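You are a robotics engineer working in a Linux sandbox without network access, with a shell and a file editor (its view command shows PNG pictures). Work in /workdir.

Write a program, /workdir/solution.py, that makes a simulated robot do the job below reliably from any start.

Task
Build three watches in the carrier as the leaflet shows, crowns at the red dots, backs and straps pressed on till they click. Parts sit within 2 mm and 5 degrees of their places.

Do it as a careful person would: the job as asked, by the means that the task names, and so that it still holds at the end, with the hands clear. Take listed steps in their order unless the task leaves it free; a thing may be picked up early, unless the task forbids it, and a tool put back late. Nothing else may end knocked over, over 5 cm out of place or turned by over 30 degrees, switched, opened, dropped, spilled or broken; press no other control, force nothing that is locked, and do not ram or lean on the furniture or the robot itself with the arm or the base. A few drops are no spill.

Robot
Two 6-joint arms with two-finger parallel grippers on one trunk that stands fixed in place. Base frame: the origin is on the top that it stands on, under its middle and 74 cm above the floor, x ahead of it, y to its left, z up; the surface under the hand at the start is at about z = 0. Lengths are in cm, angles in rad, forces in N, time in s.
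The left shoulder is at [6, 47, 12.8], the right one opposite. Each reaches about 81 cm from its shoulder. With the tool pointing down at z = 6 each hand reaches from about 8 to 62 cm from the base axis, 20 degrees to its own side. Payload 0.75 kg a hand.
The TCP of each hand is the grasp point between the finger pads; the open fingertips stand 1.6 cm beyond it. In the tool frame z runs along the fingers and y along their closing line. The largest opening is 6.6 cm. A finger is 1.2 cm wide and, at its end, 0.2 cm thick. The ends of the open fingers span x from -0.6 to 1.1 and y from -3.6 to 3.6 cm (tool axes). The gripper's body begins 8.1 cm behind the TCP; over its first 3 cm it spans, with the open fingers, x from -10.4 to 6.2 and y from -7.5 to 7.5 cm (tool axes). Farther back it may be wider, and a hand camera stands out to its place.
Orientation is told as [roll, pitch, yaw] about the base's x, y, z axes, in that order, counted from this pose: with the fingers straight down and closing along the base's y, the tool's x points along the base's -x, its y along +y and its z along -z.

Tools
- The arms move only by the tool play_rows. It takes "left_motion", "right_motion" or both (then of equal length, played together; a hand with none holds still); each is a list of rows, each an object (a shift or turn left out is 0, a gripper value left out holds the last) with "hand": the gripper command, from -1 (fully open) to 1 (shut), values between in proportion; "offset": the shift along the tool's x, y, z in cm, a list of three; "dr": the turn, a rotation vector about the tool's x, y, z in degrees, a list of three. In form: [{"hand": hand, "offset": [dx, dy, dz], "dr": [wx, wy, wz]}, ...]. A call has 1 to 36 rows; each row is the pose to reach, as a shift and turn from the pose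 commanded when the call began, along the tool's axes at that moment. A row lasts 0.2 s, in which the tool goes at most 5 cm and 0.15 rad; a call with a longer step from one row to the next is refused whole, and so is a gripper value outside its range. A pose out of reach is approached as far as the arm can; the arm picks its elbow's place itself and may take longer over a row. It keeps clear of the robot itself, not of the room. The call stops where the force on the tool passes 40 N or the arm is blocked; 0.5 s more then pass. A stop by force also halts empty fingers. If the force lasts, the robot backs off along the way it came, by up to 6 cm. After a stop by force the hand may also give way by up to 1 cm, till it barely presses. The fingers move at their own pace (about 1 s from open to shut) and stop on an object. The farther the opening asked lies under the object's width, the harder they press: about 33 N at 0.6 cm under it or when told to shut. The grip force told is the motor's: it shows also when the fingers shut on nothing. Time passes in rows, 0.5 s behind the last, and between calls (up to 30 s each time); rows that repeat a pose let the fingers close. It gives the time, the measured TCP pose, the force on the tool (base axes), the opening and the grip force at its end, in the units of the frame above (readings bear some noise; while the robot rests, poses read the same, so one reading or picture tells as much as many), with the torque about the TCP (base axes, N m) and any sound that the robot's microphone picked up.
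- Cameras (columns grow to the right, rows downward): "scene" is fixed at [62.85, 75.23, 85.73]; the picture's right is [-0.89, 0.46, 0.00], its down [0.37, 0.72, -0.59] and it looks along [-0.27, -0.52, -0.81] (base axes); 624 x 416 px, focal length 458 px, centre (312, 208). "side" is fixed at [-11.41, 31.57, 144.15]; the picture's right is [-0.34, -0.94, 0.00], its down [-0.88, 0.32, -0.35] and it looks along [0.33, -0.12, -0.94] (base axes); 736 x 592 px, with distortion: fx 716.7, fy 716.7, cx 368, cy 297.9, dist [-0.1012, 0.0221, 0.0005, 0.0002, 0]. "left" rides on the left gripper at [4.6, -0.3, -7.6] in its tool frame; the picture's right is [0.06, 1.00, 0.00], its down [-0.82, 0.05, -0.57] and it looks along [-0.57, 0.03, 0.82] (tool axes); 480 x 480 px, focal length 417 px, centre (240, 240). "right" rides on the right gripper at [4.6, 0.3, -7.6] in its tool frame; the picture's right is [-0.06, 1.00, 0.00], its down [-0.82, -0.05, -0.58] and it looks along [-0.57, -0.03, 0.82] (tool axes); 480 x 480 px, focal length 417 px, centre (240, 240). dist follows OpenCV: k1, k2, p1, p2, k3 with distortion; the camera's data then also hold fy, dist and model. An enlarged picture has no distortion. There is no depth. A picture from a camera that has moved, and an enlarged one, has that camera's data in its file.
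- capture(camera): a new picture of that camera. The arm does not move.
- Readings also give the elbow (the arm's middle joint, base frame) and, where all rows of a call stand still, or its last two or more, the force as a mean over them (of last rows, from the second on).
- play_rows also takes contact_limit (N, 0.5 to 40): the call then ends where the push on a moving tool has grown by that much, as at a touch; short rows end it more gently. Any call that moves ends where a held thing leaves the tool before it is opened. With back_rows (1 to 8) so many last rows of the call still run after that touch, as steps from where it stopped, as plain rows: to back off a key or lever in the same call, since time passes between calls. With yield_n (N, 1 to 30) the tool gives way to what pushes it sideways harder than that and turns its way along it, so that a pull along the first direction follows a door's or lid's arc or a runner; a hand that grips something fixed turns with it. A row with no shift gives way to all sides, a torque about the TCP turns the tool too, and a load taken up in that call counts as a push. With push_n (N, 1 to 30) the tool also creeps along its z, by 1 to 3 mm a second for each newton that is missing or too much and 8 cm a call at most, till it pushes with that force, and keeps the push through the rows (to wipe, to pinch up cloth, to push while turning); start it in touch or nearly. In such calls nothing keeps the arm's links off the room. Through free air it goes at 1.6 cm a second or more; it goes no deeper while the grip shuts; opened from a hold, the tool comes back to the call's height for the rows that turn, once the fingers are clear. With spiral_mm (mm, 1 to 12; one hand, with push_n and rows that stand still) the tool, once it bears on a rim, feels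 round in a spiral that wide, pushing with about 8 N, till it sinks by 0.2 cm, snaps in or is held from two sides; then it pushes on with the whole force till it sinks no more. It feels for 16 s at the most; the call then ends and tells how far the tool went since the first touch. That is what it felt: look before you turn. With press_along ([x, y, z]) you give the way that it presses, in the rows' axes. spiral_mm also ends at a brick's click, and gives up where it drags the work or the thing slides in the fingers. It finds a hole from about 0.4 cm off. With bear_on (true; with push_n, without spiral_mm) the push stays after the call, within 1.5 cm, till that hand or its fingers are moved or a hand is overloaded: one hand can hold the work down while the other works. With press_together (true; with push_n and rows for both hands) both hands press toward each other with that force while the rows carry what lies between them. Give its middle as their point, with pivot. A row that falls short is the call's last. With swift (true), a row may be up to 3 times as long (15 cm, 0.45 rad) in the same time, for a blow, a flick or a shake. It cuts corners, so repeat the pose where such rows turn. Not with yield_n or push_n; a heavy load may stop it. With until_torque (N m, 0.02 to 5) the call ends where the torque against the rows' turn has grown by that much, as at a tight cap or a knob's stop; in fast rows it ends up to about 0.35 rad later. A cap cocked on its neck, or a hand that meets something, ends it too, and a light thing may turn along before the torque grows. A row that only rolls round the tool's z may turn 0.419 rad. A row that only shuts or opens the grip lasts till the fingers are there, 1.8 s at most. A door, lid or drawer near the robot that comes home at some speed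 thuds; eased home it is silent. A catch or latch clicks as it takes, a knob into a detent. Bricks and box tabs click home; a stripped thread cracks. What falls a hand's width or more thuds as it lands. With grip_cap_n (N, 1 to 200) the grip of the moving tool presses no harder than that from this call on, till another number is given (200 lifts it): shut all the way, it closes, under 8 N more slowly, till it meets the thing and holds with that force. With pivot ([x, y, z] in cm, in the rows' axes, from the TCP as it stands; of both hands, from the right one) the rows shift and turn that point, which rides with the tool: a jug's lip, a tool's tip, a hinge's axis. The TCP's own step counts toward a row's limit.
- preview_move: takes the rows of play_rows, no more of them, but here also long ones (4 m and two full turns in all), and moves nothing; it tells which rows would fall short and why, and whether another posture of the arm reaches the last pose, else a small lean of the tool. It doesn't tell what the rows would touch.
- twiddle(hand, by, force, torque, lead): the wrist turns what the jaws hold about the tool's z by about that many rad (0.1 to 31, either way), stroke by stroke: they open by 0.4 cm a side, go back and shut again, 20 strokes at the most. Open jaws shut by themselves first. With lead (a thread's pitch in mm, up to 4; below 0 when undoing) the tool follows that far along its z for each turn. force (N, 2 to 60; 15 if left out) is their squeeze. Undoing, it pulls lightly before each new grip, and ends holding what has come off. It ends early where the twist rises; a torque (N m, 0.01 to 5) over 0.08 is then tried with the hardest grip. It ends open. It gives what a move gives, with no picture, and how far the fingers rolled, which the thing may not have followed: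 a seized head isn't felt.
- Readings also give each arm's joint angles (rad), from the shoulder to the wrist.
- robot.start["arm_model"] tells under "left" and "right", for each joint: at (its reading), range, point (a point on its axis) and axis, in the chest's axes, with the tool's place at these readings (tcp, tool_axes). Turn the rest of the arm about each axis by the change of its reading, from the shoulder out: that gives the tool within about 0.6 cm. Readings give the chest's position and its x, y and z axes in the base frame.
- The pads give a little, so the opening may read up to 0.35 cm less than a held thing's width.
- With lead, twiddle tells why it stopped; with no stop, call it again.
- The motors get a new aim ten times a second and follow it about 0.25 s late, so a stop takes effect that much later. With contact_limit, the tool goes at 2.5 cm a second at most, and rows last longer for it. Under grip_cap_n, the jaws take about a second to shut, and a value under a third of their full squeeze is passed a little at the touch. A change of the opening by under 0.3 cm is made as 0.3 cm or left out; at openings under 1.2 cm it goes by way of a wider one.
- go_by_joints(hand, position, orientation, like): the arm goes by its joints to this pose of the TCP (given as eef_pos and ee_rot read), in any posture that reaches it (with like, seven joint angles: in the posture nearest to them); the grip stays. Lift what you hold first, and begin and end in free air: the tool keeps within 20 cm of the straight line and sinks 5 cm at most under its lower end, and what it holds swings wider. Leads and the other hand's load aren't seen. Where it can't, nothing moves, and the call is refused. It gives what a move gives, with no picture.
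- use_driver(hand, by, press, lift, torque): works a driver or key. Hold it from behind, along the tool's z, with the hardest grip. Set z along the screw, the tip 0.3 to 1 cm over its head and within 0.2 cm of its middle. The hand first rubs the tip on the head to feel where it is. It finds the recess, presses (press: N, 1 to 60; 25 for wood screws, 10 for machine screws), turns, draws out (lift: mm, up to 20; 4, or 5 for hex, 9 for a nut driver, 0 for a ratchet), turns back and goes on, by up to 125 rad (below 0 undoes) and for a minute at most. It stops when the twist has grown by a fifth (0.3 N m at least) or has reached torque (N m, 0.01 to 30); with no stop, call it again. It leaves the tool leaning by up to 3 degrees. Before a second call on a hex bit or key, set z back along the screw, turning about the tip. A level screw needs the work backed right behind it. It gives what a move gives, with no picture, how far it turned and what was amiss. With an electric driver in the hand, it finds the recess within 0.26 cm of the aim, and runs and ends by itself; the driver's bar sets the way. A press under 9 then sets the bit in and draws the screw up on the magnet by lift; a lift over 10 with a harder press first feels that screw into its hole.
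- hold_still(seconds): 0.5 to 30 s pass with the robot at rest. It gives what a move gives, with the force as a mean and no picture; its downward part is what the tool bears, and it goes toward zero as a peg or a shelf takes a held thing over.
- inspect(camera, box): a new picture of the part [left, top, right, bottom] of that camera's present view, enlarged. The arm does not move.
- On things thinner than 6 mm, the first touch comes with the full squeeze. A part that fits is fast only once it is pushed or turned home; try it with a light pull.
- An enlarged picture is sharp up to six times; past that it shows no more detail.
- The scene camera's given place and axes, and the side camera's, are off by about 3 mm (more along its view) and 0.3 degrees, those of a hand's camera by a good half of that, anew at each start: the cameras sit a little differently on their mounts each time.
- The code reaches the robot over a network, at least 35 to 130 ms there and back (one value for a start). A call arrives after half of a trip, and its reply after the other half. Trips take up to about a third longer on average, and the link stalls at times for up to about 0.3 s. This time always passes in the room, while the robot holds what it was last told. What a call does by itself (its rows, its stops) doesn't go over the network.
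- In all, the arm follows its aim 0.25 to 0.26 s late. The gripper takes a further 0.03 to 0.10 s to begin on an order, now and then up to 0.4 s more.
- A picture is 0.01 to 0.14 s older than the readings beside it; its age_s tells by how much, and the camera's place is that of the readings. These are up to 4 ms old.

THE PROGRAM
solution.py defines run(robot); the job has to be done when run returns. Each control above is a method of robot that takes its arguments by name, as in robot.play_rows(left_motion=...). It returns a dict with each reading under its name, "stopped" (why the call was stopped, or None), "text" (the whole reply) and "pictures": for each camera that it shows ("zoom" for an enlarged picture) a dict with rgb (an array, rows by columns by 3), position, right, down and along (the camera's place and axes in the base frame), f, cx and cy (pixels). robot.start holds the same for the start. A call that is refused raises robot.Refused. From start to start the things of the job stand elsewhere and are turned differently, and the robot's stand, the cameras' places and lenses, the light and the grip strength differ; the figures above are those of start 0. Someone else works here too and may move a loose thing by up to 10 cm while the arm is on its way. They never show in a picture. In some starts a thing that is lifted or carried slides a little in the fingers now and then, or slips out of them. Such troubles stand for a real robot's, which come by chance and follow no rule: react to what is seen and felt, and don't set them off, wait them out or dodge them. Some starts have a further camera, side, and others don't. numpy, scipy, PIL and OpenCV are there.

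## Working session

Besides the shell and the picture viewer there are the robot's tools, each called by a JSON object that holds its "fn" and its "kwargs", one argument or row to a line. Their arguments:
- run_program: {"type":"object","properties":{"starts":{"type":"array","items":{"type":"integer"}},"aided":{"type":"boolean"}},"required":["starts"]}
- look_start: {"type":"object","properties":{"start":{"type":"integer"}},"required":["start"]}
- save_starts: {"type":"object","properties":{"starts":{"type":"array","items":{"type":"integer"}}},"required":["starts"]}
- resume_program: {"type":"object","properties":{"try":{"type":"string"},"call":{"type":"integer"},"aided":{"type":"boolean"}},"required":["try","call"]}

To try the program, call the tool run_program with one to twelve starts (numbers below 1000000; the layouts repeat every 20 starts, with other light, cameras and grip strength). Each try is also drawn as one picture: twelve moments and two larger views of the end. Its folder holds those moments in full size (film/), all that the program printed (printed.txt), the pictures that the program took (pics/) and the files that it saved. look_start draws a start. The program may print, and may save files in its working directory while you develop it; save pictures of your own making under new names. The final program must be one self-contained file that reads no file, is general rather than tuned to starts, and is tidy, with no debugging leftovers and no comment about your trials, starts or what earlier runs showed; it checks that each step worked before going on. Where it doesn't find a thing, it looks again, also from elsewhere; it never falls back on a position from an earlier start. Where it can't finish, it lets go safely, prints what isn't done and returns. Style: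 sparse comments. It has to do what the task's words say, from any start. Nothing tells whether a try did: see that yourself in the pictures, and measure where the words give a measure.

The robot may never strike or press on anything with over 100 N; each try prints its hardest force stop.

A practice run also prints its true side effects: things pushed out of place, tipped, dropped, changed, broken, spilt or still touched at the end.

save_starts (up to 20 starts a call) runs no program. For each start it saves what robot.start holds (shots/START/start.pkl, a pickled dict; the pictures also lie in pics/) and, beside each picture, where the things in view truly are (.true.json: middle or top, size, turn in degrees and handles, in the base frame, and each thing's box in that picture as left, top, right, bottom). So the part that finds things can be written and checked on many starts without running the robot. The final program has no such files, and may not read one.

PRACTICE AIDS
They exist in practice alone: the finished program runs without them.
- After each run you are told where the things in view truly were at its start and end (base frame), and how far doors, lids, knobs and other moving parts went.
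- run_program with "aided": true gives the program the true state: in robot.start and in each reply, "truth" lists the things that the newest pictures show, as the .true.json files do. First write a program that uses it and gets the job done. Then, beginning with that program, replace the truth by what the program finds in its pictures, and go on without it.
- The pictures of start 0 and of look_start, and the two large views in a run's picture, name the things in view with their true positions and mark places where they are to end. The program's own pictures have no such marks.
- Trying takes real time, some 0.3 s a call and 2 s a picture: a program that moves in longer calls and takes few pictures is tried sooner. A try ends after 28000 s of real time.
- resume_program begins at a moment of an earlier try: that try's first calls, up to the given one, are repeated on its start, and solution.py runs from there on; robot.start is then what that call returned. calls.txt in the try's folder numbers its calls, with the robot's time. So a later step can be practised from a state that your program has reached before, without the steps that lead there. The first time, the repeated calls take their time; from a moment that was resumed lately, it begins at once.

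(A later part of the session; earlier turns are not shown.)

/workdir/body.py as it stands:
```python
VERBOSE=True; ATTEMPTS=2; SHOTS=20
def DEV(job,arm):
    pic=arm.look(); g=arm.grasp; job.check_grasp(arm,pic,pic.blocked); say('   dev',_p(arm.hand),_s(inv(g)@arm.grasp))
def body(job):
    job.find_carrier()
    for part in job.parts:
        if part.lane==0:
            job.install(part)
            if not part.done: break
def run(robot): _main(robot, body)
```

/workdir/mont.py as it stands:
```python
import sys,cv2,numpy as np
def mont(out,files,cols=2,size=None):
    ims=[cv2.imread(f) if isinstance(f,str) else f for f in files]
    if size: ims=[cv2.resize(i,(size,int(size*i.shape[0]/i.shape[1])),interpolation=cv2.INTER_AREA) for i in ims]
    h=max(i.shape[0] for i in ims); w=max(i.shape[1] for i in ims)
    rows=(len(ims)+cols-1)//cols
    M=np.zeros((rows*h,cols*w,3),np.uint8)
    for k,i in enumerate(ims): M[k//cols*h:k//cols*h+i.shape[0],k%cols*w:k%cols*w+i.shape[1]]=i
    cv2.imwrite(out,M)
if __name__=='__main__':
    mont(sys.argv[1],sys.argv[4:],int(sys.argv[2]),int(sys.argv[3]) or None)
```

View /workdir/v/a.png

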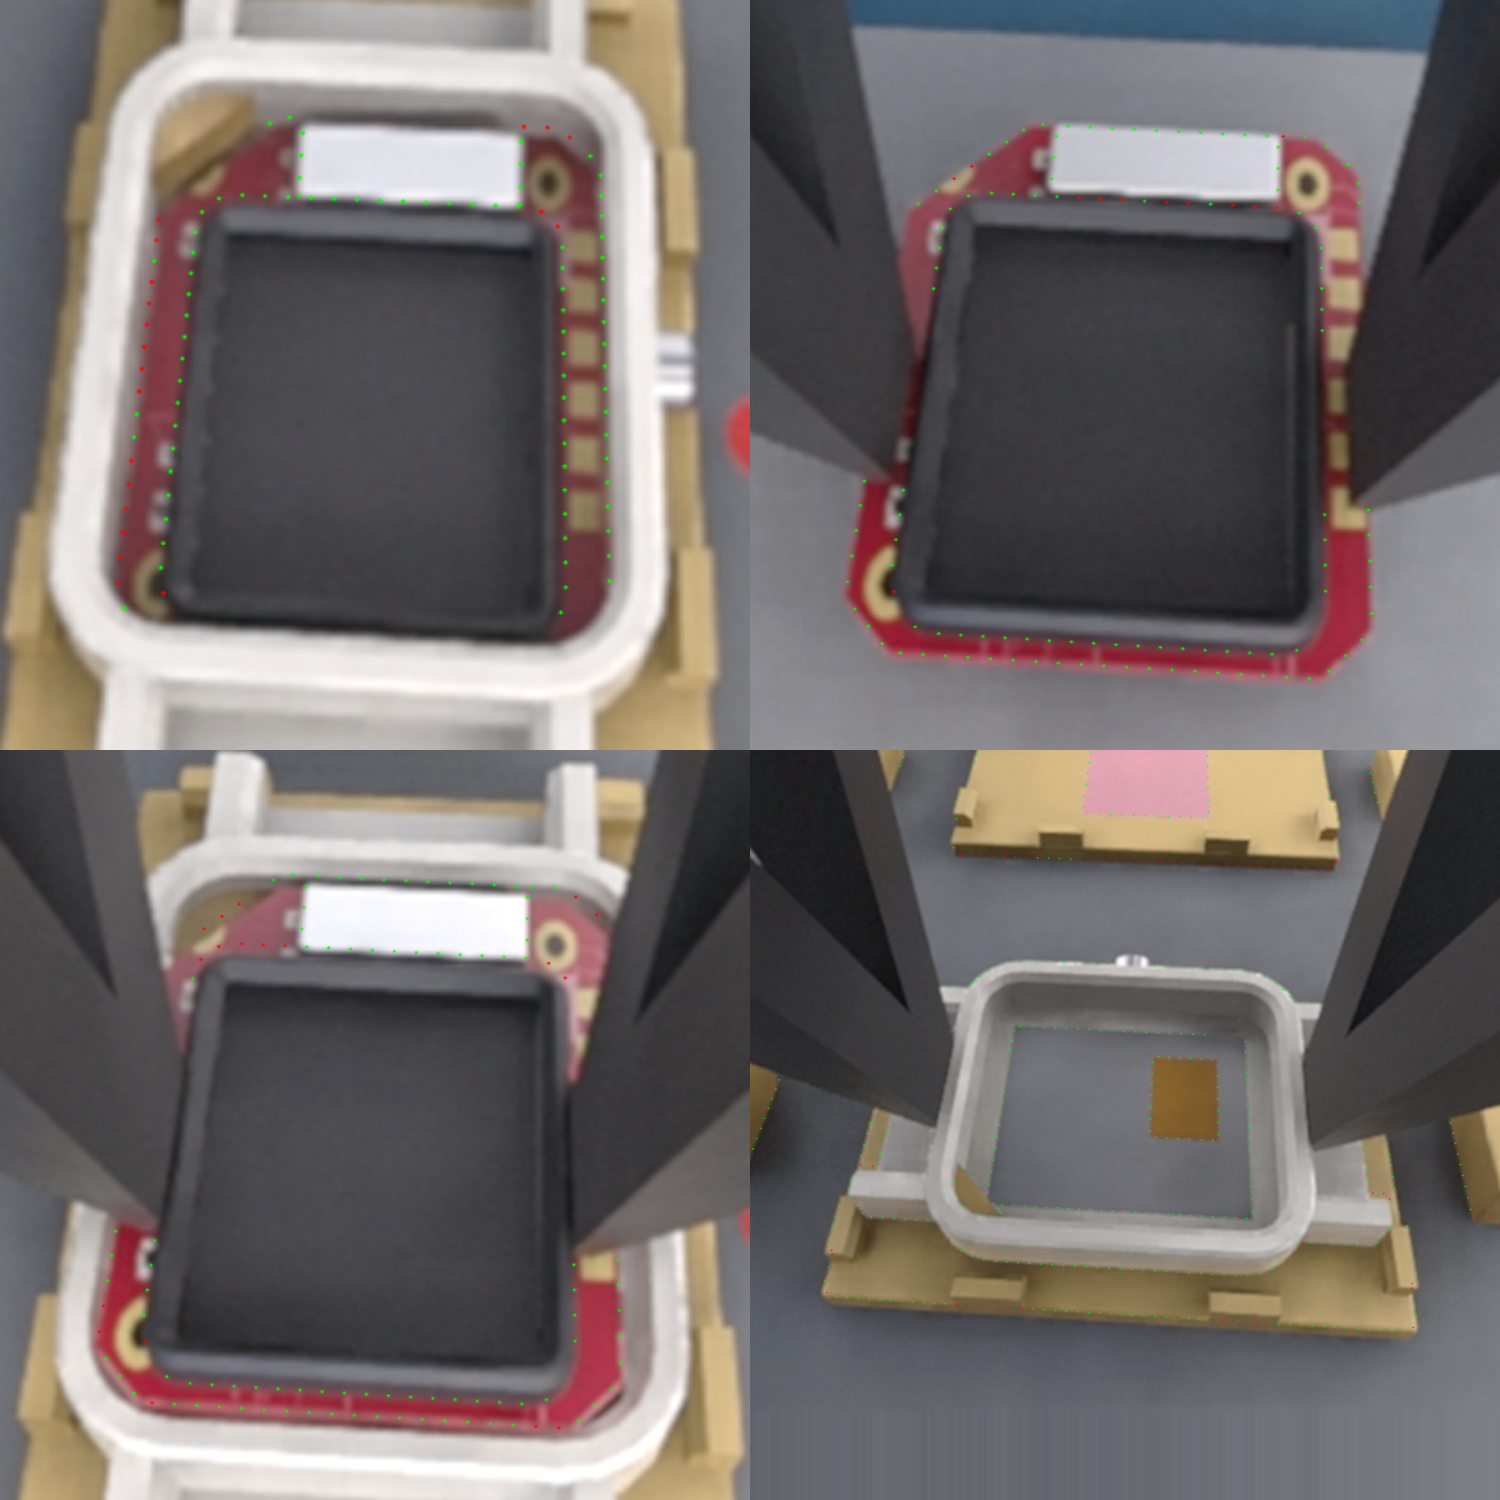

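```bash
cd /workdir && ls && wc -l src/*.py hooks.py body.py dev.py && cat src/a_geom.py src/b_view.py
```

```text
an1.py
an10.py
an11.py
an12.py
an13.py
an14.py
an15.py
an2.py
an3.py
an4.py
an5.py
an6.py
an7.py
an8.py
an9.py
body.py
carriers.pkl
dbg.py
dev.py
geo.py
hooks.py
kin.py
lib0.py
mk.sh
mont.py
o1.txt
o2.txt
ov.py
pics
plot.py
runs
shapefit.py
shapes_p.py
shots
solution.py
src
start0
t1.py
t2.py
t3.py
td.py
truth.py
v
  121 src/a_geom.py
  205 src/b_view.py
   99 src/c_parts.py
  169 src/c_search.py
   50 src/d_kin.py
  235 src/e_arm.py
  506 src/g_job.py
   90 hooks.py
   10 body.py
   26 dev.py
 1511 total
from functools import lru_cache

import cv2
import numpy as np
from scipy.spatial.transform import Rotation

inv = np.linalg.inv
norm = np.linalg.norm
DOWN = np.diag([-1.0, 1.0, -1.0])


# ---------------------------------------------------------------- poses (4 x 4, cm)

def pose(p=(0, 0, 0), R=None):
    T = np.eye(4)
    T[:3, 3] = p
    if R is not None:
        T[:3, :3] = R
    return T


def turn(w):
    return Rotation.from_rotvec(w).as_matrix()


def turn_of(R):
    return Rotation.from_matrix(R[:3, :3]).as_rotvec()


def flat(x=0.0, y=0.0, z=0.0, yaw=0.0):
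    return pose((x, y, z), turn([0, 0, yaw]))


def step_pose(v):
    return pose(v[:3], turn(v[3:]))


def step_of(T):
    return np.r_[T[:3, 3], turn_of(T)]


def yaw_of(T):
    return np.arctan2(T[1, 0] - T[0, 1], T[0, 0] + T[1, 1])


def wrap(a):
    return (a + np.pi) % (2 * np.pi) - np.pi


def apply(T, X):
    return np.asarray(X, float) @ T[:3, :3].T + T[:3, 3]


def unit(v):
    return v / np.maximum(norm(v, axis=-1, keepdims=True), 1e-9)


# ---------------------------------------------------------------- shapes

def rect(x0, x1, y0, y1):
    return np.array([[x0, y0], [x1, y0], [x1, y1], [x0, y1]], float)


def rounded(a, b, r, n=4, at=(0, 0)):
    ang = np.linspace(0, np.pi / 2, n + 1)
    return np.array([[sx * (a - r) + r * np.cos(t + k * np.pi / 2), sy * (b - r) + r * np.sin(t + k * np.pi / 2)]
                     for k, (sx, sy) in enumerate([(1, 1), (-1, 1), (-1, -1), (1, -1)]) for t in ang]) + at


def disc(x, y, r, n=12):
    ang = np.arange(n) * 2 * np.pi / n
    return np.c_[x + r * np.cos(ang), y + r * np.sin(ang)]


def raised(outline, z):
    return np.c_[outline, np.full(len(outline), z)]


class Shape:
    """A union of convex solids, each with a material."""

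    def __init__(self):
        self.solids, self.edges = [], []

    def loft(self, rings, material, sharp=True):
        rings = np.array(rings, float)
        middle = rings.mean((0, 1))
        nxt = np.roll(rings, -1, 1)
        sides = unit(np.cross(nxt[1:] - rings[:-1], rings[1:] - nxt[:-1]))
        mids = (rings[1:] + rings[:-1] + nxt[1:] + nxt[:-1]) / 4
        sides *= np.sign(((mids - middle) * sides).sum(-1, keepdims=True))
        caps = unit(np.cross(rings[[0, -1]] - middle, nxt[[0, -1]] - middle).sum(1))
        caps *= np.sign(((rings[[0, -1]].mean(1) - middle) * caps).sum(-1, keepdims=True))
        normals = np.vstack([sides.reshape(-1, 3), caps])
        on = np.vstack([mids.reshape(-1, 3), rings[[0, -1]].mean(1)])
        self.solids.append((normals, (normals * on).sum(1), rings.reshape(-1, 3), material))
        if sharp:
            n = rings.shape[1]
            faces = np.concatenate([np.tile(caps[0], (1, n, 1)), sides, np.tile(caps[1], (1, n, 1))])
            self.edges.append(np.stack([rings, nxt, faces[:-1], faces[1:]], 2).reshape(-1, 4, 3))
            self.edges.append(np.stack([rings[:-1], rings[1:], np.roll(sides, 1, 1), sides], 2).reshape(-1, 4, 3))
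        return self

    def prism(self, outline, z0, z1, material, sharp=True):
        return self.loft([raised(outline, z0), raised(outline, z1)], material, sharp)

    def label(self, outline, z, material):
        self.prism(outline, z - 0.01, z + 0.003, material)
        self.edges[-2:] = [self.edges[-2][len(outline):]]
        return self

    def ring(self, section, material):
        """A closed wall; section holds, for each corner of its cross-section, the outline that it follows."""
        section = np.array(section).transpose(1, 0, 2)
        for a, b in zip(section, np.roll(section, -1, 0)):
            self.loft([a, b], material)
            self.edges[-2:] = [self.edges[-1]]
        return self

    def lines(self):
        return np.concatenate(self.edges)


# ---------------------------------------------------------------- fitting shapes to pictures

PAINT = {'mat': (60, 110, 150), 'plate': (92, 95, 104), 'tray': (135, 135, 142), 'gold': (212, 172, 98),
         'dot': (205, 35, 40), 'black': (38, 38, 41), 'white': (228, 226, 222), 'pink': (242, 152, 175),
         'screen': (150, 150, 156), 'flex': (225, 145, 30), 'pcb': (150, 28, 42), 'steel': (185, 183, 186),
         'tape': (205, 168, 15), 'lens': (25, 26, 30), 'green': (60, 180, 90), 'diode': (140, 148, 170),
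         'finger': (40, 40, 44), 'other': (205, 205, 210)}
MATERIALS = list(PAINT)
COLOURS = np.array(list(PAINT.values()), float)
FINGER, OTHER = MATERIALS.index('finger'), MATERIALS.index('other')


class Picture:
    def __init__(self, data):
        self.rgb = np.asarray(data['rgb'])[..., :3].astype(np.float32)
        self.f = float(data['f'])
        self.centre = np.array([data['cx'], data['cy']], float) - 0.5
        self.size = np.array(self.rgb.shape[1::-1])
        u, _, vt = np.linalg.svd(np.array([data['right'], data['down'], data['along']], float).T)
        self.told = pose(data['position'], u @ vt)
        self.cache = {}

    def project(self, Y):
        return Y[..., :2] / np.maximum(Y[..., 2:], 0.5) * self.f + self.centre

    def rays(self, uv):
        uv = np.asarray(uv, float)
        return np.concatenate([(uv - self.centre) / self.f, np.ones(uv.shape[:-1] + (1,))], -1)

    def inside(self, uv, margin=0):
        return ((uv >= margin) & (uv <= self.size - 1 - margin)).all(-1)

    def smooth(self, sigma):
        if sigma not in self.cache:
            self.cache[sigma] = cv2.GaussianBlur(self.rgb, (0, 0), sigma)
        return self.cache[sigma]

    def sample(self, uv, sigma=0.8):
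        grid = uv.reshape(len(uv), -1, 2).astype(np.float32)
        got = cv2.remap(self.smooth(sigma), grid, None, cv2.INTER_LINEAR, borderMode=cv2.BORDER_REPLICATE)
        return got.reshape(uv.shape[:-1] + (3,))


def cast(pic, scene, uv, ground):
    """What the pixels uv see of scene, a list of (shape, pose in the camera): depth, material, normal, index."""
    rays = pic.rays(uv)
    depth = np.full(len(uv), 1e4)
    material = np.full(len(uv), MATERIALS.index(ground))
    normal = np.tile(scene[0][1][:3, 2], (len(uv), 1))
    owner = np.full(len(uv), -1)
    for index, (shape, M) in enumerate(scene):
        eye = -M[:3, :3].T @ M[:3, 3]
        dirs = rays @ M[:3, :3]
        for normals, offsets, corners, name in shape.solids:
            Y = apply(M, corners)
            if Y[:, 2].min() > 0.5:
                box = pic.project(Y)
                near = np.flatnonzero(((uv >= box.min(0)) & (uv <= box.max(0))).all(1))
            else:
                near = np.arange(len(uv))
            if not len(near):
                continue
            slope = dirs[near] @ normals.T
            t = (offsets - normals @ eye) / np.where(np.abs(slope) < 1e-9, 1e-9, slope)
            enter = np.where(slope < 0, t, -1e9)
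            first = enter.max(1)
            hit = (first < np.where(slope < 0, 1e9, t).min(1)) & (first > 0) & (first < depth[near])
            at = near[hit]
            depth[at], material[at], owner[at] = first[hit], MATERIALS.index(name), index
            normal[at] = normals[enter[hit].argmax(1)] @ M[:3, :3].T
    return depth, material, normal, owner


class Marks:
    """Points on the edges of scene[0] that the picture should show, with the change of colour across them."""

    def __init__(self, pic, scene, ground, creases=False, fingers=False):
        shape, M = scene[0]
        E = shape.lines()
        eye = -M[:3, :3].T @ M[:3, 3]
        facing = (((eye - E[:, 0])[:, None] * E[:, 2:]).sum(-1) > 0).any(1)
        A, B = apply(M, E[:, 0]), apply(M, E[:, 1])
        length = norm(pic.project(A) - pic.project(B), axis=1)
        gap = np.clip(length[facing].sum() / 400, 3, 6)
        count = np.where(facing & (length > 2.5) & (np.maximum(A[:, 2], B[:, 2]) > 2),
                         np.clip(np.round(length / gap), 1, 150), 0).astype(int)
        edge = np.repeat(np.arange(len(E)), count)
        t = (np.arange(len(edge)) - np.repeat(np.cumsum(count) - count, count) + 0.5) / count[edge]
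        Y = A[edge] + t[:, None] * (B - A)[edge]
        keep = pic.inside(pic.project(Y), 4) & (Y[:, 2] > 2)
        edge, t, Y = edge[keep], t[keep], Y[keep]
        uv = pic.project(Y)
        along = unit(pic.project(Y + 0.01 * unit(B - A)[edge]) - uv)
        across = along[:, ::-1] * [1, -1]
        probes = [uv + k * across for k in (-0.3, 0.3, -2.0, 2.0, -7.0, 7.0)]
        depth, material, normal, owner = (a.reshape((6, len(uv)) + a.shape[1:])
                                          for a in cast(pic, scene, np.concatenate(probes), ground))
        slack = 0.02 + 3 * Y[:, 2] / pic.f
        keep = (depth[:2].min(0) > Y[:, 2] - slack) & (owner[:2] == 0).any(0) & (material[:4] != OTHER).all(0)
        if not fingers:
            keep &= (material != FINGER).all(0)
        crease = material[0] == material[1]
        bent = ((normal[0] * normal[1]).sum(1) < 0.8) | (np.abs(depth[0] - depth[1]) > 0.15)
        up = M[:3, 2] if not fingers else np.zeros(3)
        shade = 0.8 + 0.2 * (normal[2:4] @ up)
        change = COLOURS[material[3]] * shade[1][:, None] - COLOURS[material[2]] * shade[0][:, None]
        crease |= norm(change, axis=1) < 22
        keep &= (~crease | (bent & creases)) & (material[0] == material[2]) & (material[1] == material[3])
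        self.edge, self.t, self.crease = edge[keep], t[keep], crease[keep]
        self.X = (E[edge, 0] + t[:, None] * (E[edge, 1] - E[edge, 0]))[keep]
        self.across, self.along = across[keep], along[keep]
        self.change = np.where(self.crease[:, None], 3 ** -0.5, unit(change[keep]))
        self.sides = material[2:4, keep]

    def strength(self, slope):
        """How well the colour slopes (mark, ..., rgb) match."""
        extra = (slice(None),) + (None,) * (slope.ndim - 2)
        s = (slope * self.change[extra]).sum(-1)
        return np.where(self.crease[extra], 0.6 * np.abs(s), s)

    def seek(self, pic, M, reach):
        """The best edge within reach px of each mark: its place and its strength."""
        uv = pic.project(apply(M, self.X))
        sigma = 0.8 if reach < 6 else 1.4
        k = np.arange(-np.ceil(reach) - 2, np.ceil(reach) + 2.1, 1.0)
        line = uv[:, None] + k[None, :, None] * self.across[:, None]
        profile = sum(pic.sample(line + s * self.along[:, None], sigma) for s in (-2, 0, 2)) / 3
        s = self.strength((profile[:, 2:] - profile[:, :-2]) / 2)
        left, mid, right, k = s[:, :-2], s[:, 1:-1], s[:, 2:], k[2:-2]
        peak = (mid >= left) & (mid > right) & (mid > 0)
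        best = np.where(peak, mid * np.exp(-0.5 * (k / (0.8 * reach)) ** 2), 0).argmax(1)
        i = np.arange(len(uv)), best
        shift = k[best] + 0.5 * (left[i] - right[i]) / np.minimum(left[i] - 2 * mid[i] + right[i], -1e-6) * peak[i]
        found = uv + shift[:, None] * self.across
        return found, np.where(peak[i] & pic.inside(found, 2), mid[i] * sigma / 0.8, 0)

    def slide(self, pic, M, reach):
        """The shift in the picture, up to reach px, at which the marks match best, and that match."""
        pick = np.arange(0, len(self.X), len(self.X) // 250 + 1)
        uv = pic.project(apply(M, self.X))
        best, score = np.zeros(2), 0.0
        while True:
            pitch = max(1.5, reach / 14)
            sigma = round(max(1.0, 0.6 * pitch), 1)
            k = np.arange(-np.ceil(reach / pitch), np.ceil(reach / pitch) + 0.1) * pitch
            shifts = best + np.stack(np.meshgrid(k, k), -1).reshape(-1, 2)
            at, n = uv[pick, None] + shifts, sigma * self.across[pick, None]
            s = ((pic.sample(at + n, sigma) - pic.sample(at - n, sigma)) * self.change[pick, None]).sum(-1)
            s = np.tanh(np.where(self.crease[pick, None], 0.3 * np.abs(s), s) / 45) * pic.inside(at)
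            total = s.mean(0)
            best, score = shifts[total.argmax()], total.max()
            if pitch <= 2.5:
                return best, score
            reach = 2.5 * pitch


def jacobian(pic, M, X, across):
    """How far each mark moves across its edge for a step of the shape in its own axes."""
    Y = apply(M, X)
    g = np.c_[across, -(across * Y[:, :2]).sum(1) / Y[:, 2]] * (pic.f / Y[:, 2:]) @ M[:3, :3]
    return np.c_[g, np.cross(X, g)]


class Fit:
    def __init__(self, M, share=0.0, count=0, spread=None, error=9.0):
        self.M, self.share, self.count, self.error = M, share, count, error
        self.spread = np.eye(6) if spread is None else spread


def fit(pic, shape, M0, doubt, others=(), ground='mat', slide=0, reach=8, creases=False, fingers=False):
    """Fit the pose of shape in the camera, from the guess M0 with the given doubts (own axes, cm and rad)."""
    M = M0.copy()
    prior = np.diag(1 / np.asarray(doubt, float) ** 2) if np.ndim(doubt) == 1 else inv(doubt)

    def look(crease):
        return Marks(pic, [(shape, M)] + list(others), ground, creases=crease, fingers=fingers)

    marks = look(False)
    if len(marks.X) < 8:
        return Fit(M0)
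    if slide:
        shift, _ = marks.slide(pic, M, slide)
        M[:2, 3] += shift * apply(M, marks.X)[:, 2].mean() / pic.f
    reaches = [r for r in (16, 11, 8, 5.5, 4, 3, 2.5, 2.5) if r <= reach]
    for k, r in enumerate(reaches):
        if (k == 0 and slide) or r in (8, 4) or (creases and r == 3):
            marks = look(creases and r <= 3)
            if len(marks.X) < 8:
                return Fit(M0)
        found, strength = marks.seek(pic, M, r)
        trust = np.clip((strength - 1.0) / 6, 0, 1)
        for _ in range(3):
            miss = ((found - pic.project(apply(M, marks.X))) * marks.across).sum(1)
            J = jacobian(pic, M, marks.X, marks.across)
            w = trust / (1 + (miss / (0.3 * r)) ** 2) ** 2 / (0.6 * r) ** 2
            H = J.T @ (J * w[:, None]) + prior
            M = M @ step_pose(np.linalg.solve(H, J.T @ (w * miss) - prior @ step_of(inv(M0) @ M)))
    good = (np.abs(miss) < 1.5) & (strength > 2)
    sure = ~marks.crease
    result = Fit(M, good[sure].mean() if sure.any() else 0.0, int(good.sum()), inv(H),
                 float(np.sqrt((miss[good] ** 2).mean())) if good.any() else 9.0)
    result.marks, result.good, result.found = marks, good, found
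    return result
```

```bash
cd /workdir && cat src/c_parts.py src/c_search.py
```

```text
# ---------------------------------------------------------------- the things (own axes: x to the crown, z up)

TINTS = ('black', 'white', 'pink')
LANES = (-8.0, 0.0, 8.0)
CORNERS = ((1, 1), (1, -1), (-1, 1), (-1, -1))
PLATE = -0.356


def nest_shape(tint, x=0.0, s=None):
    s = (s or Shape()).prism(rect(x - 2.295, x + 2.295, -3.55, 3.55), PLATE, 0, 'gold')
    s.label(rect(x - 1.405, x + 1.405, -1.205, 1.205), 0, tint).label(disc(x + 2.895, 0, 0.322), PLATE, 'dot')
    for y in (5.53, -4.93, -8.03):
        s.prism(rect(x - 0.795, x + 0.795, y - 0.3, y + 0.3), PLATE, 0.627, 'gold')
    for k in CORNERS:
        s.prism(rect(2.05, 2.305, 1.1, 1.9) * k + [x, 0], 0, 0.36, 'gold')
        s.prism(rect(1.2, 1.9, 3.25, 3.505) * k + [x, 0], 0, 0.36, 'gold')
    return s


def carrier_shape(tints):
    s = Shape().prism(rect(-12.53, 12.53, -12.6, 15.04), PLATE - 1.02, PLATE, 'plate')
    for x, tint in zip(LANES, tints):
        nest_shape(tint, x, s).prism(rect(x - 0.795, x + 0.795, 11.43, 12.03), PLATE, 0.627, 'gold')
        s.label(rect(x - 1.41, x + 1.41, 12.98, 14.6), PLATE, tint)
    return s


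def case_shape(tint):
    def wall(inset, z):
        return raised(rounded(1.95 - inset, 2.3 - inset, 0.8 - inset), z)
    s = Shape().ring([wall(0, 0.21), wall(0, 0.99), wall(0.04, 1.05), wall(0.21, 1.05), wall(0.315, 0.9),
                      wall(0.315, 0.21)], tint)
    s.prism(rounded(1.85, 2.2, 0.7), 0.22, 0.295, tint, False)
    s.label(rect(-1.293, 1.293, -1.645, 1.645), 0.295, 'screen').label(rect(-0.3, 0.897, -1.248, -0.35), 0.3, 'flex')
    for k in CORNERS:
        s.prism(rect(1.135, 1.488, 2.15, 3.15) * k, 0.14, 0.95, tint)
    for k in CORNERS[:2]:
        s.prism(rect(-1.15, 1.15, 2.2, 3.1) * k, 0.16, 0.325, tint)
    s.loft([np.c_[np.full(12, x), disc(0, 0.635, 0.3)] for x in (1.93, 2.17)], 'other', False)
    return s.prism(np.array([[-1.7, 1.206], [-0.856, 2.05], [-1.55, 1.9]]), 0.29, 0.745, 'gold')


def board_shape(_=None):
    def wall(inset, z):
        return raised(rounded(1.285 - inset, 1.482 - inset, max(0.225 - inset, 0.02), 2, (0, -0.349)), z)
    a, b, c, k = 1.588, 1.93, 0.298, 0.797
    outline = [[a, c - b], [a, b - c], [a - c, b], [k - a, b], [-a, b - k], [-a, c - b], [c - a, -b], [a - c, -b]]
    s = Shape().prism(np.array(outline), 0, 0.1, 'pcb')
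    s.ring([wall(0, 0.1), wall(0, 0.375), wall(0.088, 0.375), wall(0.19, 0.27), wall(0.19, 0.1)], 'black')
    s.prism(rect(-1.2, 1.2, -1.75, 1.05), 0.1, 0.12, 'black', False)
    return s.prism(rect(-0.586, 0.997, 1.236, 1.785), 0.1, 0.3, 'steel')


def cell_shape(_=None):
    s = Shape().prism(rect(-1.027, 1.027, -1.25, 1.25), 0, 0.4, 'steel')
    return s.label(rect(-0.973, 0.973, 0.797, 1.2), 0.4, 'tape')


def back_shape(tint):
    s = Shape().prism(rounded(1.9, 2.25, 0.745), 0.256, 0.385, tint)
    s.loft([raised(disc(0, 0, 1.245, 24), 0.385), raised(disc(0, 0, 1.146, 24), 0.6)], 'lens')
    for k in (-0.4, 0.4):
        s.label(rect(-0.114, 0.114, -0.114, 0.114) + [k, 0], 0.6, 'green')
        s.label(rect(-0.114, 0.114, -0.114, 0.114) + [0, k], 0.6, 'diode')
    return s


def holed_shape(tint):
    s = Shape().prism(rect(-1.09, 1.09, 0, 0.7), 0, 0.595, tint)
    s.prism(np.vstack([rounded(1.1, 11.9, 0.895)[:10], [[-1.1, 0.65], [1.1, 0.65]]]), 0.34, 0.6, tint)
    for k in range(8):
        s.label(rect(-0.189, 0.189, -0.088, 0.088) + [0, 5.606 + 0.701 * k], 0.6, 'tray' if tint == 'black' else 'black')
    return s


def buckle_shape(tint):
    s = Shape().prism(rect(-1.09, 1.09, -0.7, 0), 0, 0.595, tint)
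    s.prism(rect(-1.1, 1.1, -7.72, -0.65), 0.34, 0.6, tint).prism(rect(-1.27, 1.27, -7.05, -6.37), 0.2, 0.8, tint)
    for x in (-1.25, 0, 1.25):
        s.prism(rect(x - 0.1, x + 0.1, -9.0, -7.5), 0.37, 0.57, 'other', False)
    return s.prism(rect(-1.25, 1.25, -9.1, -8.9), 0.37, 0.57, 'other', False)


def finger_shape(opening, length=5.636):
    """Both fingers, from the point midway between their ends, in the tool's axes."""
    s = Shape()
    tip = rect(-0.505, 0.505, 0.002, 0.153)
    root = tip + (rect(-2.39, 1.685, 0.506, 2.484) - tip) * length / 5.636
    for k in CORNERS[:2]:
        s.loft([raised((tip + [0, opening / 2]) * k, 0), raised((root + [0, opening / 2]) * k, -length)], 'finger')
    return s


@lru_cache(None)
def shape_of(kind, tint=None):
    return {'carrier': carrier_shape, 'nest': nest_shape, 'case': case_shape, 'board': board_shape, 'cell': cell_shape,
            'back': back_shape, 'buckle': buckle_shape, 'holed': holed_shape}[kind](tint)


# ---------------------------------------------------------------- finding things in a picture

GRAIN = 4.0
SLANT = np.radians(33)
SIGNS = {'nest': ('gold', 'round'), 'case': ('flex', 'screen'), 'board': ('pcb', 'black'), 'cell': ('tape', 'steel'),
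         'back': ('green', 'lens')}


def tints_of(kind):
    return (None,) if kind in ('board', 'cell') else TINTS


@lru_cache(None)
def bounds(kind):
    corners = np.vstack([solid[2] for solid in shape_of(kind, tints_of(kind)[-1]).solids])
    return np.array([corners.min(0), corners.max(0)])


@lru_cache(None)
def pattern(kind, yaw):
    """The materials that a map of the ground shows round a thing's middle; -1 where it is not."""
    half = int(norm(np.ptp(bounds(kind), axis=0)) / 2 * GRAIN) + 4
    k = np.arange(-2 * half - 0.5, 2 * half + 1) / (2 * GRAIN)
    grid = np.stack(np.meshgrid(k, k, [0.0], indexing='ij'), -1).reshape(-1, 3)
    along = np.array([np.sin(SLANT), 0, -np.cos(SLANT)])
    pic = Picture({'rgb': np.zeros((1, 1, 3)), 'f': 1e3, 'cx': 0, 'cy': 0, 'position': -100 * along,
                   'right': [0, 1, 0], 'down': np.cross(along, [0, 1, 0]), 'along': along})
    M = inv(pic.told) @ flat(yaw=yaw) @ pose(-bounds(kind).mean(0))
    uv = pic.project(apply(inv(pic.told), grid))
    _, material, _, owner = cast(pic, [(shape_of(kind, tints_of(kind)[-1]), M)], uv, 'mat')
    return np.where(owner < 0, -1, material).reshape(len(k), len(k))


def ground_map(pic, z):
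    """The picture laid flat at height z, with the hidden parts filled in smoothly, and the map's pose."""
    height = pic.eye[2, 3] - z
    corner = flat(*pic.eye[:2, 3], z, np.arctan2(pic.eye[1, 2], pic.eye[0, 2])) @ pose((-1, -0.95 * height, 0))
    grid = np.stack(np.meshgrid(np.arange(0, 1.75 * height, 1 / GRAIN), np.arange(0, 1.9 * height, 1 / GRAIN), [0.0],
                                indexing='ij'), -1)[:, :, 0]
    uv = pic.project(apply(inv(pic.eye) @ corner, grid))
    seen = pic.inside(uv) & (cast(pic, pic.blocked, uv.reshape(-1, 2), 'mat')[3] < 0).reshape(uv.shape[:2])
    seen = cv2.erode(seen.astype(np.float32), np.ones((3, 3)))[..., None]
    image = pic.sample(uv, round(float(np.clip(0.3 * pic.f / (1.3 * height * GRAIN), 0.7, 2.5)), 1)) * seen
    fill = cv2.GaussianBlur(image, (0, 0), 6) / (cv2.GaussianBlur(seen, (0, 0), 6)[..., None] + 1e-4)
    return image + fill * (1 - seen), seen[..., 0], corner


def candidates(pic, kind, ground, z, heading, most=7):
    """The tints and poses at which the colours of a thing standing at height z correlate best with the picture."""
    image, seen, corner = ground_map(pic, z + bounds(kind)[:, 2].mean())
    planes = [np.ascontiguousarray(image[..., c]) - 128 for c in range(3)]
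    square = sum(p * p for p in planes)
    count = 60 if np.ptp(bounds(kind)[:, 1]) > 8 else 30
    yaws = [yaw for yaw in np.arange(count) * 2 * np.pi / count
            if heading is None or abs(wrap(yaw + yaw_of(corner) - heading)) < 0.9]
    scores = []
    for yaw in yaws:
        material = pattern(kind, yaw)
        size = (len(material) // 2,) * 2
        weight = cv2.dilate((material >= 0).astype(np.float32), disc_kernel(4))
        weight = cv2.resize(weight, size, interpolation=cv2.INTER_AREA)
        weight /= weight.sum()
        variance = cv2.filter2D(square, -1, weight) - sum(cv2.filter2D(p, -1, weight) ** 2 for p in planes)
        spread = np.sqrt(np.maximum(variance, 0) + 60) / (cv2.filter2D(seen, -1, weight) ** 2 + 1e-3)
        for tint in tints_of(kind):
            colours = np.vstack([COLOURS, PAINT[ground]]).astype(np.float32)
            colours[MATERIALS.index('pink')] = PAINT[tint or 'pink']
            wanted = cv2.resize(colours[material], size, interpolation=cv2.INTER_AREA)
            wanted -= (wanted * weight[..., None]).sum((0, 1))
            wanted *= weight[..., None] / np.sqrt((wanted ** 2 * weight[..., None]).sum())
            scores.append(sum(cv2.filter2D(p, -1, wanted[..., c]) for c, p in enumerate(planes)) / spread)
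    scores = np.array(scores)
    best = scores.max(0)
    peaks = np.argwhere((best == cv2.dilate(best, disc_kernel(6))) & (best > 0.3))
    for i, j in sorted(peaks, key=lambda at: -best[at[0], at[1]])[:most]:
        yaw, tint = divmod(scores[:, i, j].argmax(), len(tints_of(kind)))
        yield tints_of(kind)[tint], corner @ flat(i / GRAIN, j / GRAIN, 0, yaws[yaw])


def disc_kernel(r):
    return cv2.getStructuringElement(cv2.MORPH_ELLIPSE, (2 * r + 1, 2 * r + 1))


class Likeness:
    """Compares the picture with scene[0]: the part of it in view, the median colour on each material and round it,
    and how much of the picture's variance these colours explain."""

    def __init__(self, pic, scene):
        shape, M = scene[0]
        Y = apply(M, np.vstack([solid[2] for solid in shape.solids]))
        box, margin = pic.project(Y), 0.6 * pic.f / max(Y[:, 2].mean(), 5)
        low, high = np.clip([box.min(0) - margin, box.max(0) + margin], -pic.size, 2 * pic.size)
        pitch = max(0.7, np.sqrt(np.prod(high - low) / 6000))
        uv = np.stack(np.meshgrid(*(np.arange(a, b + pitch, pitch) for a, b in zip(low, high))), -1)
        _, material, _, owner = cast(pic, scene[:1], uv.reshape(-1, 2), 'mat')
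        material, own = material.reshape(uv.shape[:2]), owner.reshape(uv.shape[:2]) == 0
        clear = (cast(pic, scene, uv.reshape(-1, 2), 'mat')[3] <= 0).reshape(own.shape) & pic.inside(uv)
        near = (cv2.dilate(own.astype(np.uint8), disc_kernel(int(margin / pitch) + 1)) > 0) & clear
        self.shown = (own & clear).sum() / max(own.sum(), 1)
        rgb = pic.sample(uv)
        parts = {name: near & own & (material == k) for k, name in enumerate(MATERIALS)}
        parts['round'] = near & ~own
        self.colours = {name: np.median(rgb[at], 0) for name, at in parts.items() if at.sum() > 3}
        self.rosy = {name: np.percentile(rgb[parts[name]] @ [0.5, -1, 0.5], 70) for name in self.colours}
        self.match = 0.0
        if len(self.colours) > 1:
            drawn = rgb.copy()
            for name, colour in self.colours.items():
                drawn[parts[name]] = colour
            drawn = cv2.GaussianBlur(drawn, (0, 0), 1.0 / pitch)
            self.match = 1 - ((drawn - rgb)[near] ** 2).sum() / (rgb[near].var(0).sum() * near.sum() + 1)

    def tint(self, name):
        if name not in self.colours or 'round' not in self.colours:
            return None
        if self.rosy[name] > 17:
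            return 'pink'
        return 'white' if self.colours[name].sum() > self.colours['round'].sum() else 'black'

    def signed(self, kind):
        """Whether the thing's telltale colour is there."""
        a, b = SIGNS[kind]
        if a not in self.colours or b not in self.colours:
            return False
        seen, wanted = self.colours[a] - self.colours[b], np.subtract(PAINT[a], PAINT.get(b, 0))
        seen, wanted = seen - seen.mean(), unit(wanted - wanted.mean())
        return seen @ wanted > max(14, 0.8 * norm(seen))


def strap_length_fits(pic, kind, M, colours, tint):
    """Whether the strap's colour runs the whole length of this kind of strap, and no farther."""
    def off(y):
        at = np.stack(np.meshgrid([-0.7, -0.45, 0.45, 0.7], y + np.linspace(-0.4, 0.4, 5), [0.6]), -1).reshape(-1, 3)
        return np.mean(norm(pic.sample(pic.project(apply(M, at))) - colours[tint], axis=1))
    inside, beyond = ((0.7, 3, 5, 7, 9, 10.8), (-1.6, 13)) if kind == 'holed' else ((-0.7, -2.5, -4, -5.5), (1.2, -8.6))
    worst, least = max(map(off, inside)), min(map(off, beyond))
    if DEBUG: DEBUG.note = '%.0f %.0f' % (worst, least)
    return least > max(1.2 * worst, 27)


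def detect(pic, kind, ground, z, heading=None):
    """The things of a kind that the picture shows in full, each as (tint, pose, match); heading is about their yaw."""
    found = []
    middle = pose(bounds(kind).mean(0))

    def attempt(tint, at):
        f = fit(pic, shape_of(kind, tint), inv(pic.eye) @ at @ inv(middle), [1, 1, 1, 0.05, 0.05, 0.15],
                pic.blocked, ground, slide=0.9 * pic.f / norm((at - pic.eye)[:3, 3]), reach=5.5)
        return f, Likeness(pic, [(shape_of(kind, tint), f.M)] + pic.blocked)

    for tint, at in candidates(pic, kind, ground, z, heading):
        if any(norm((T @ middle - at)[:2, 3]) < 2 for _, T, _ in found):
            continue
        flips = (0, np.pi) if heading is None else (0,)
        f, like = max((attempt(tint, at @ flat(yaw=yaw)) for yaw in flips), key=lambda pair: pair[1].match)
        if tint and like.tint(tint) not in (tint, None):
            tint = like.tint(tint)
            f, like = attempt(tint, pic.eye @ f.M @ middle)
        T = pic.eye @ f.M
        ok = (like.shown > 0.85 and like.match > 0.3 and f.share > (0.5 if kind in ('board', 'case') else 0.73) and abs(T[2, 3] - z) < 5 and T[2, 2] > 0.95
              and like.tint(tint) == tint
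              and (like.signed(kind) if kind in SIGNS else strap_length_fits(pic, kind, f.M, like.colours, tint)))
        if DEBUG: DEBUG(kind, tint, ok, f, like, pic)
        if ok:
            found.append((tint, T, like.match))
    return found
DEBUG=None
```

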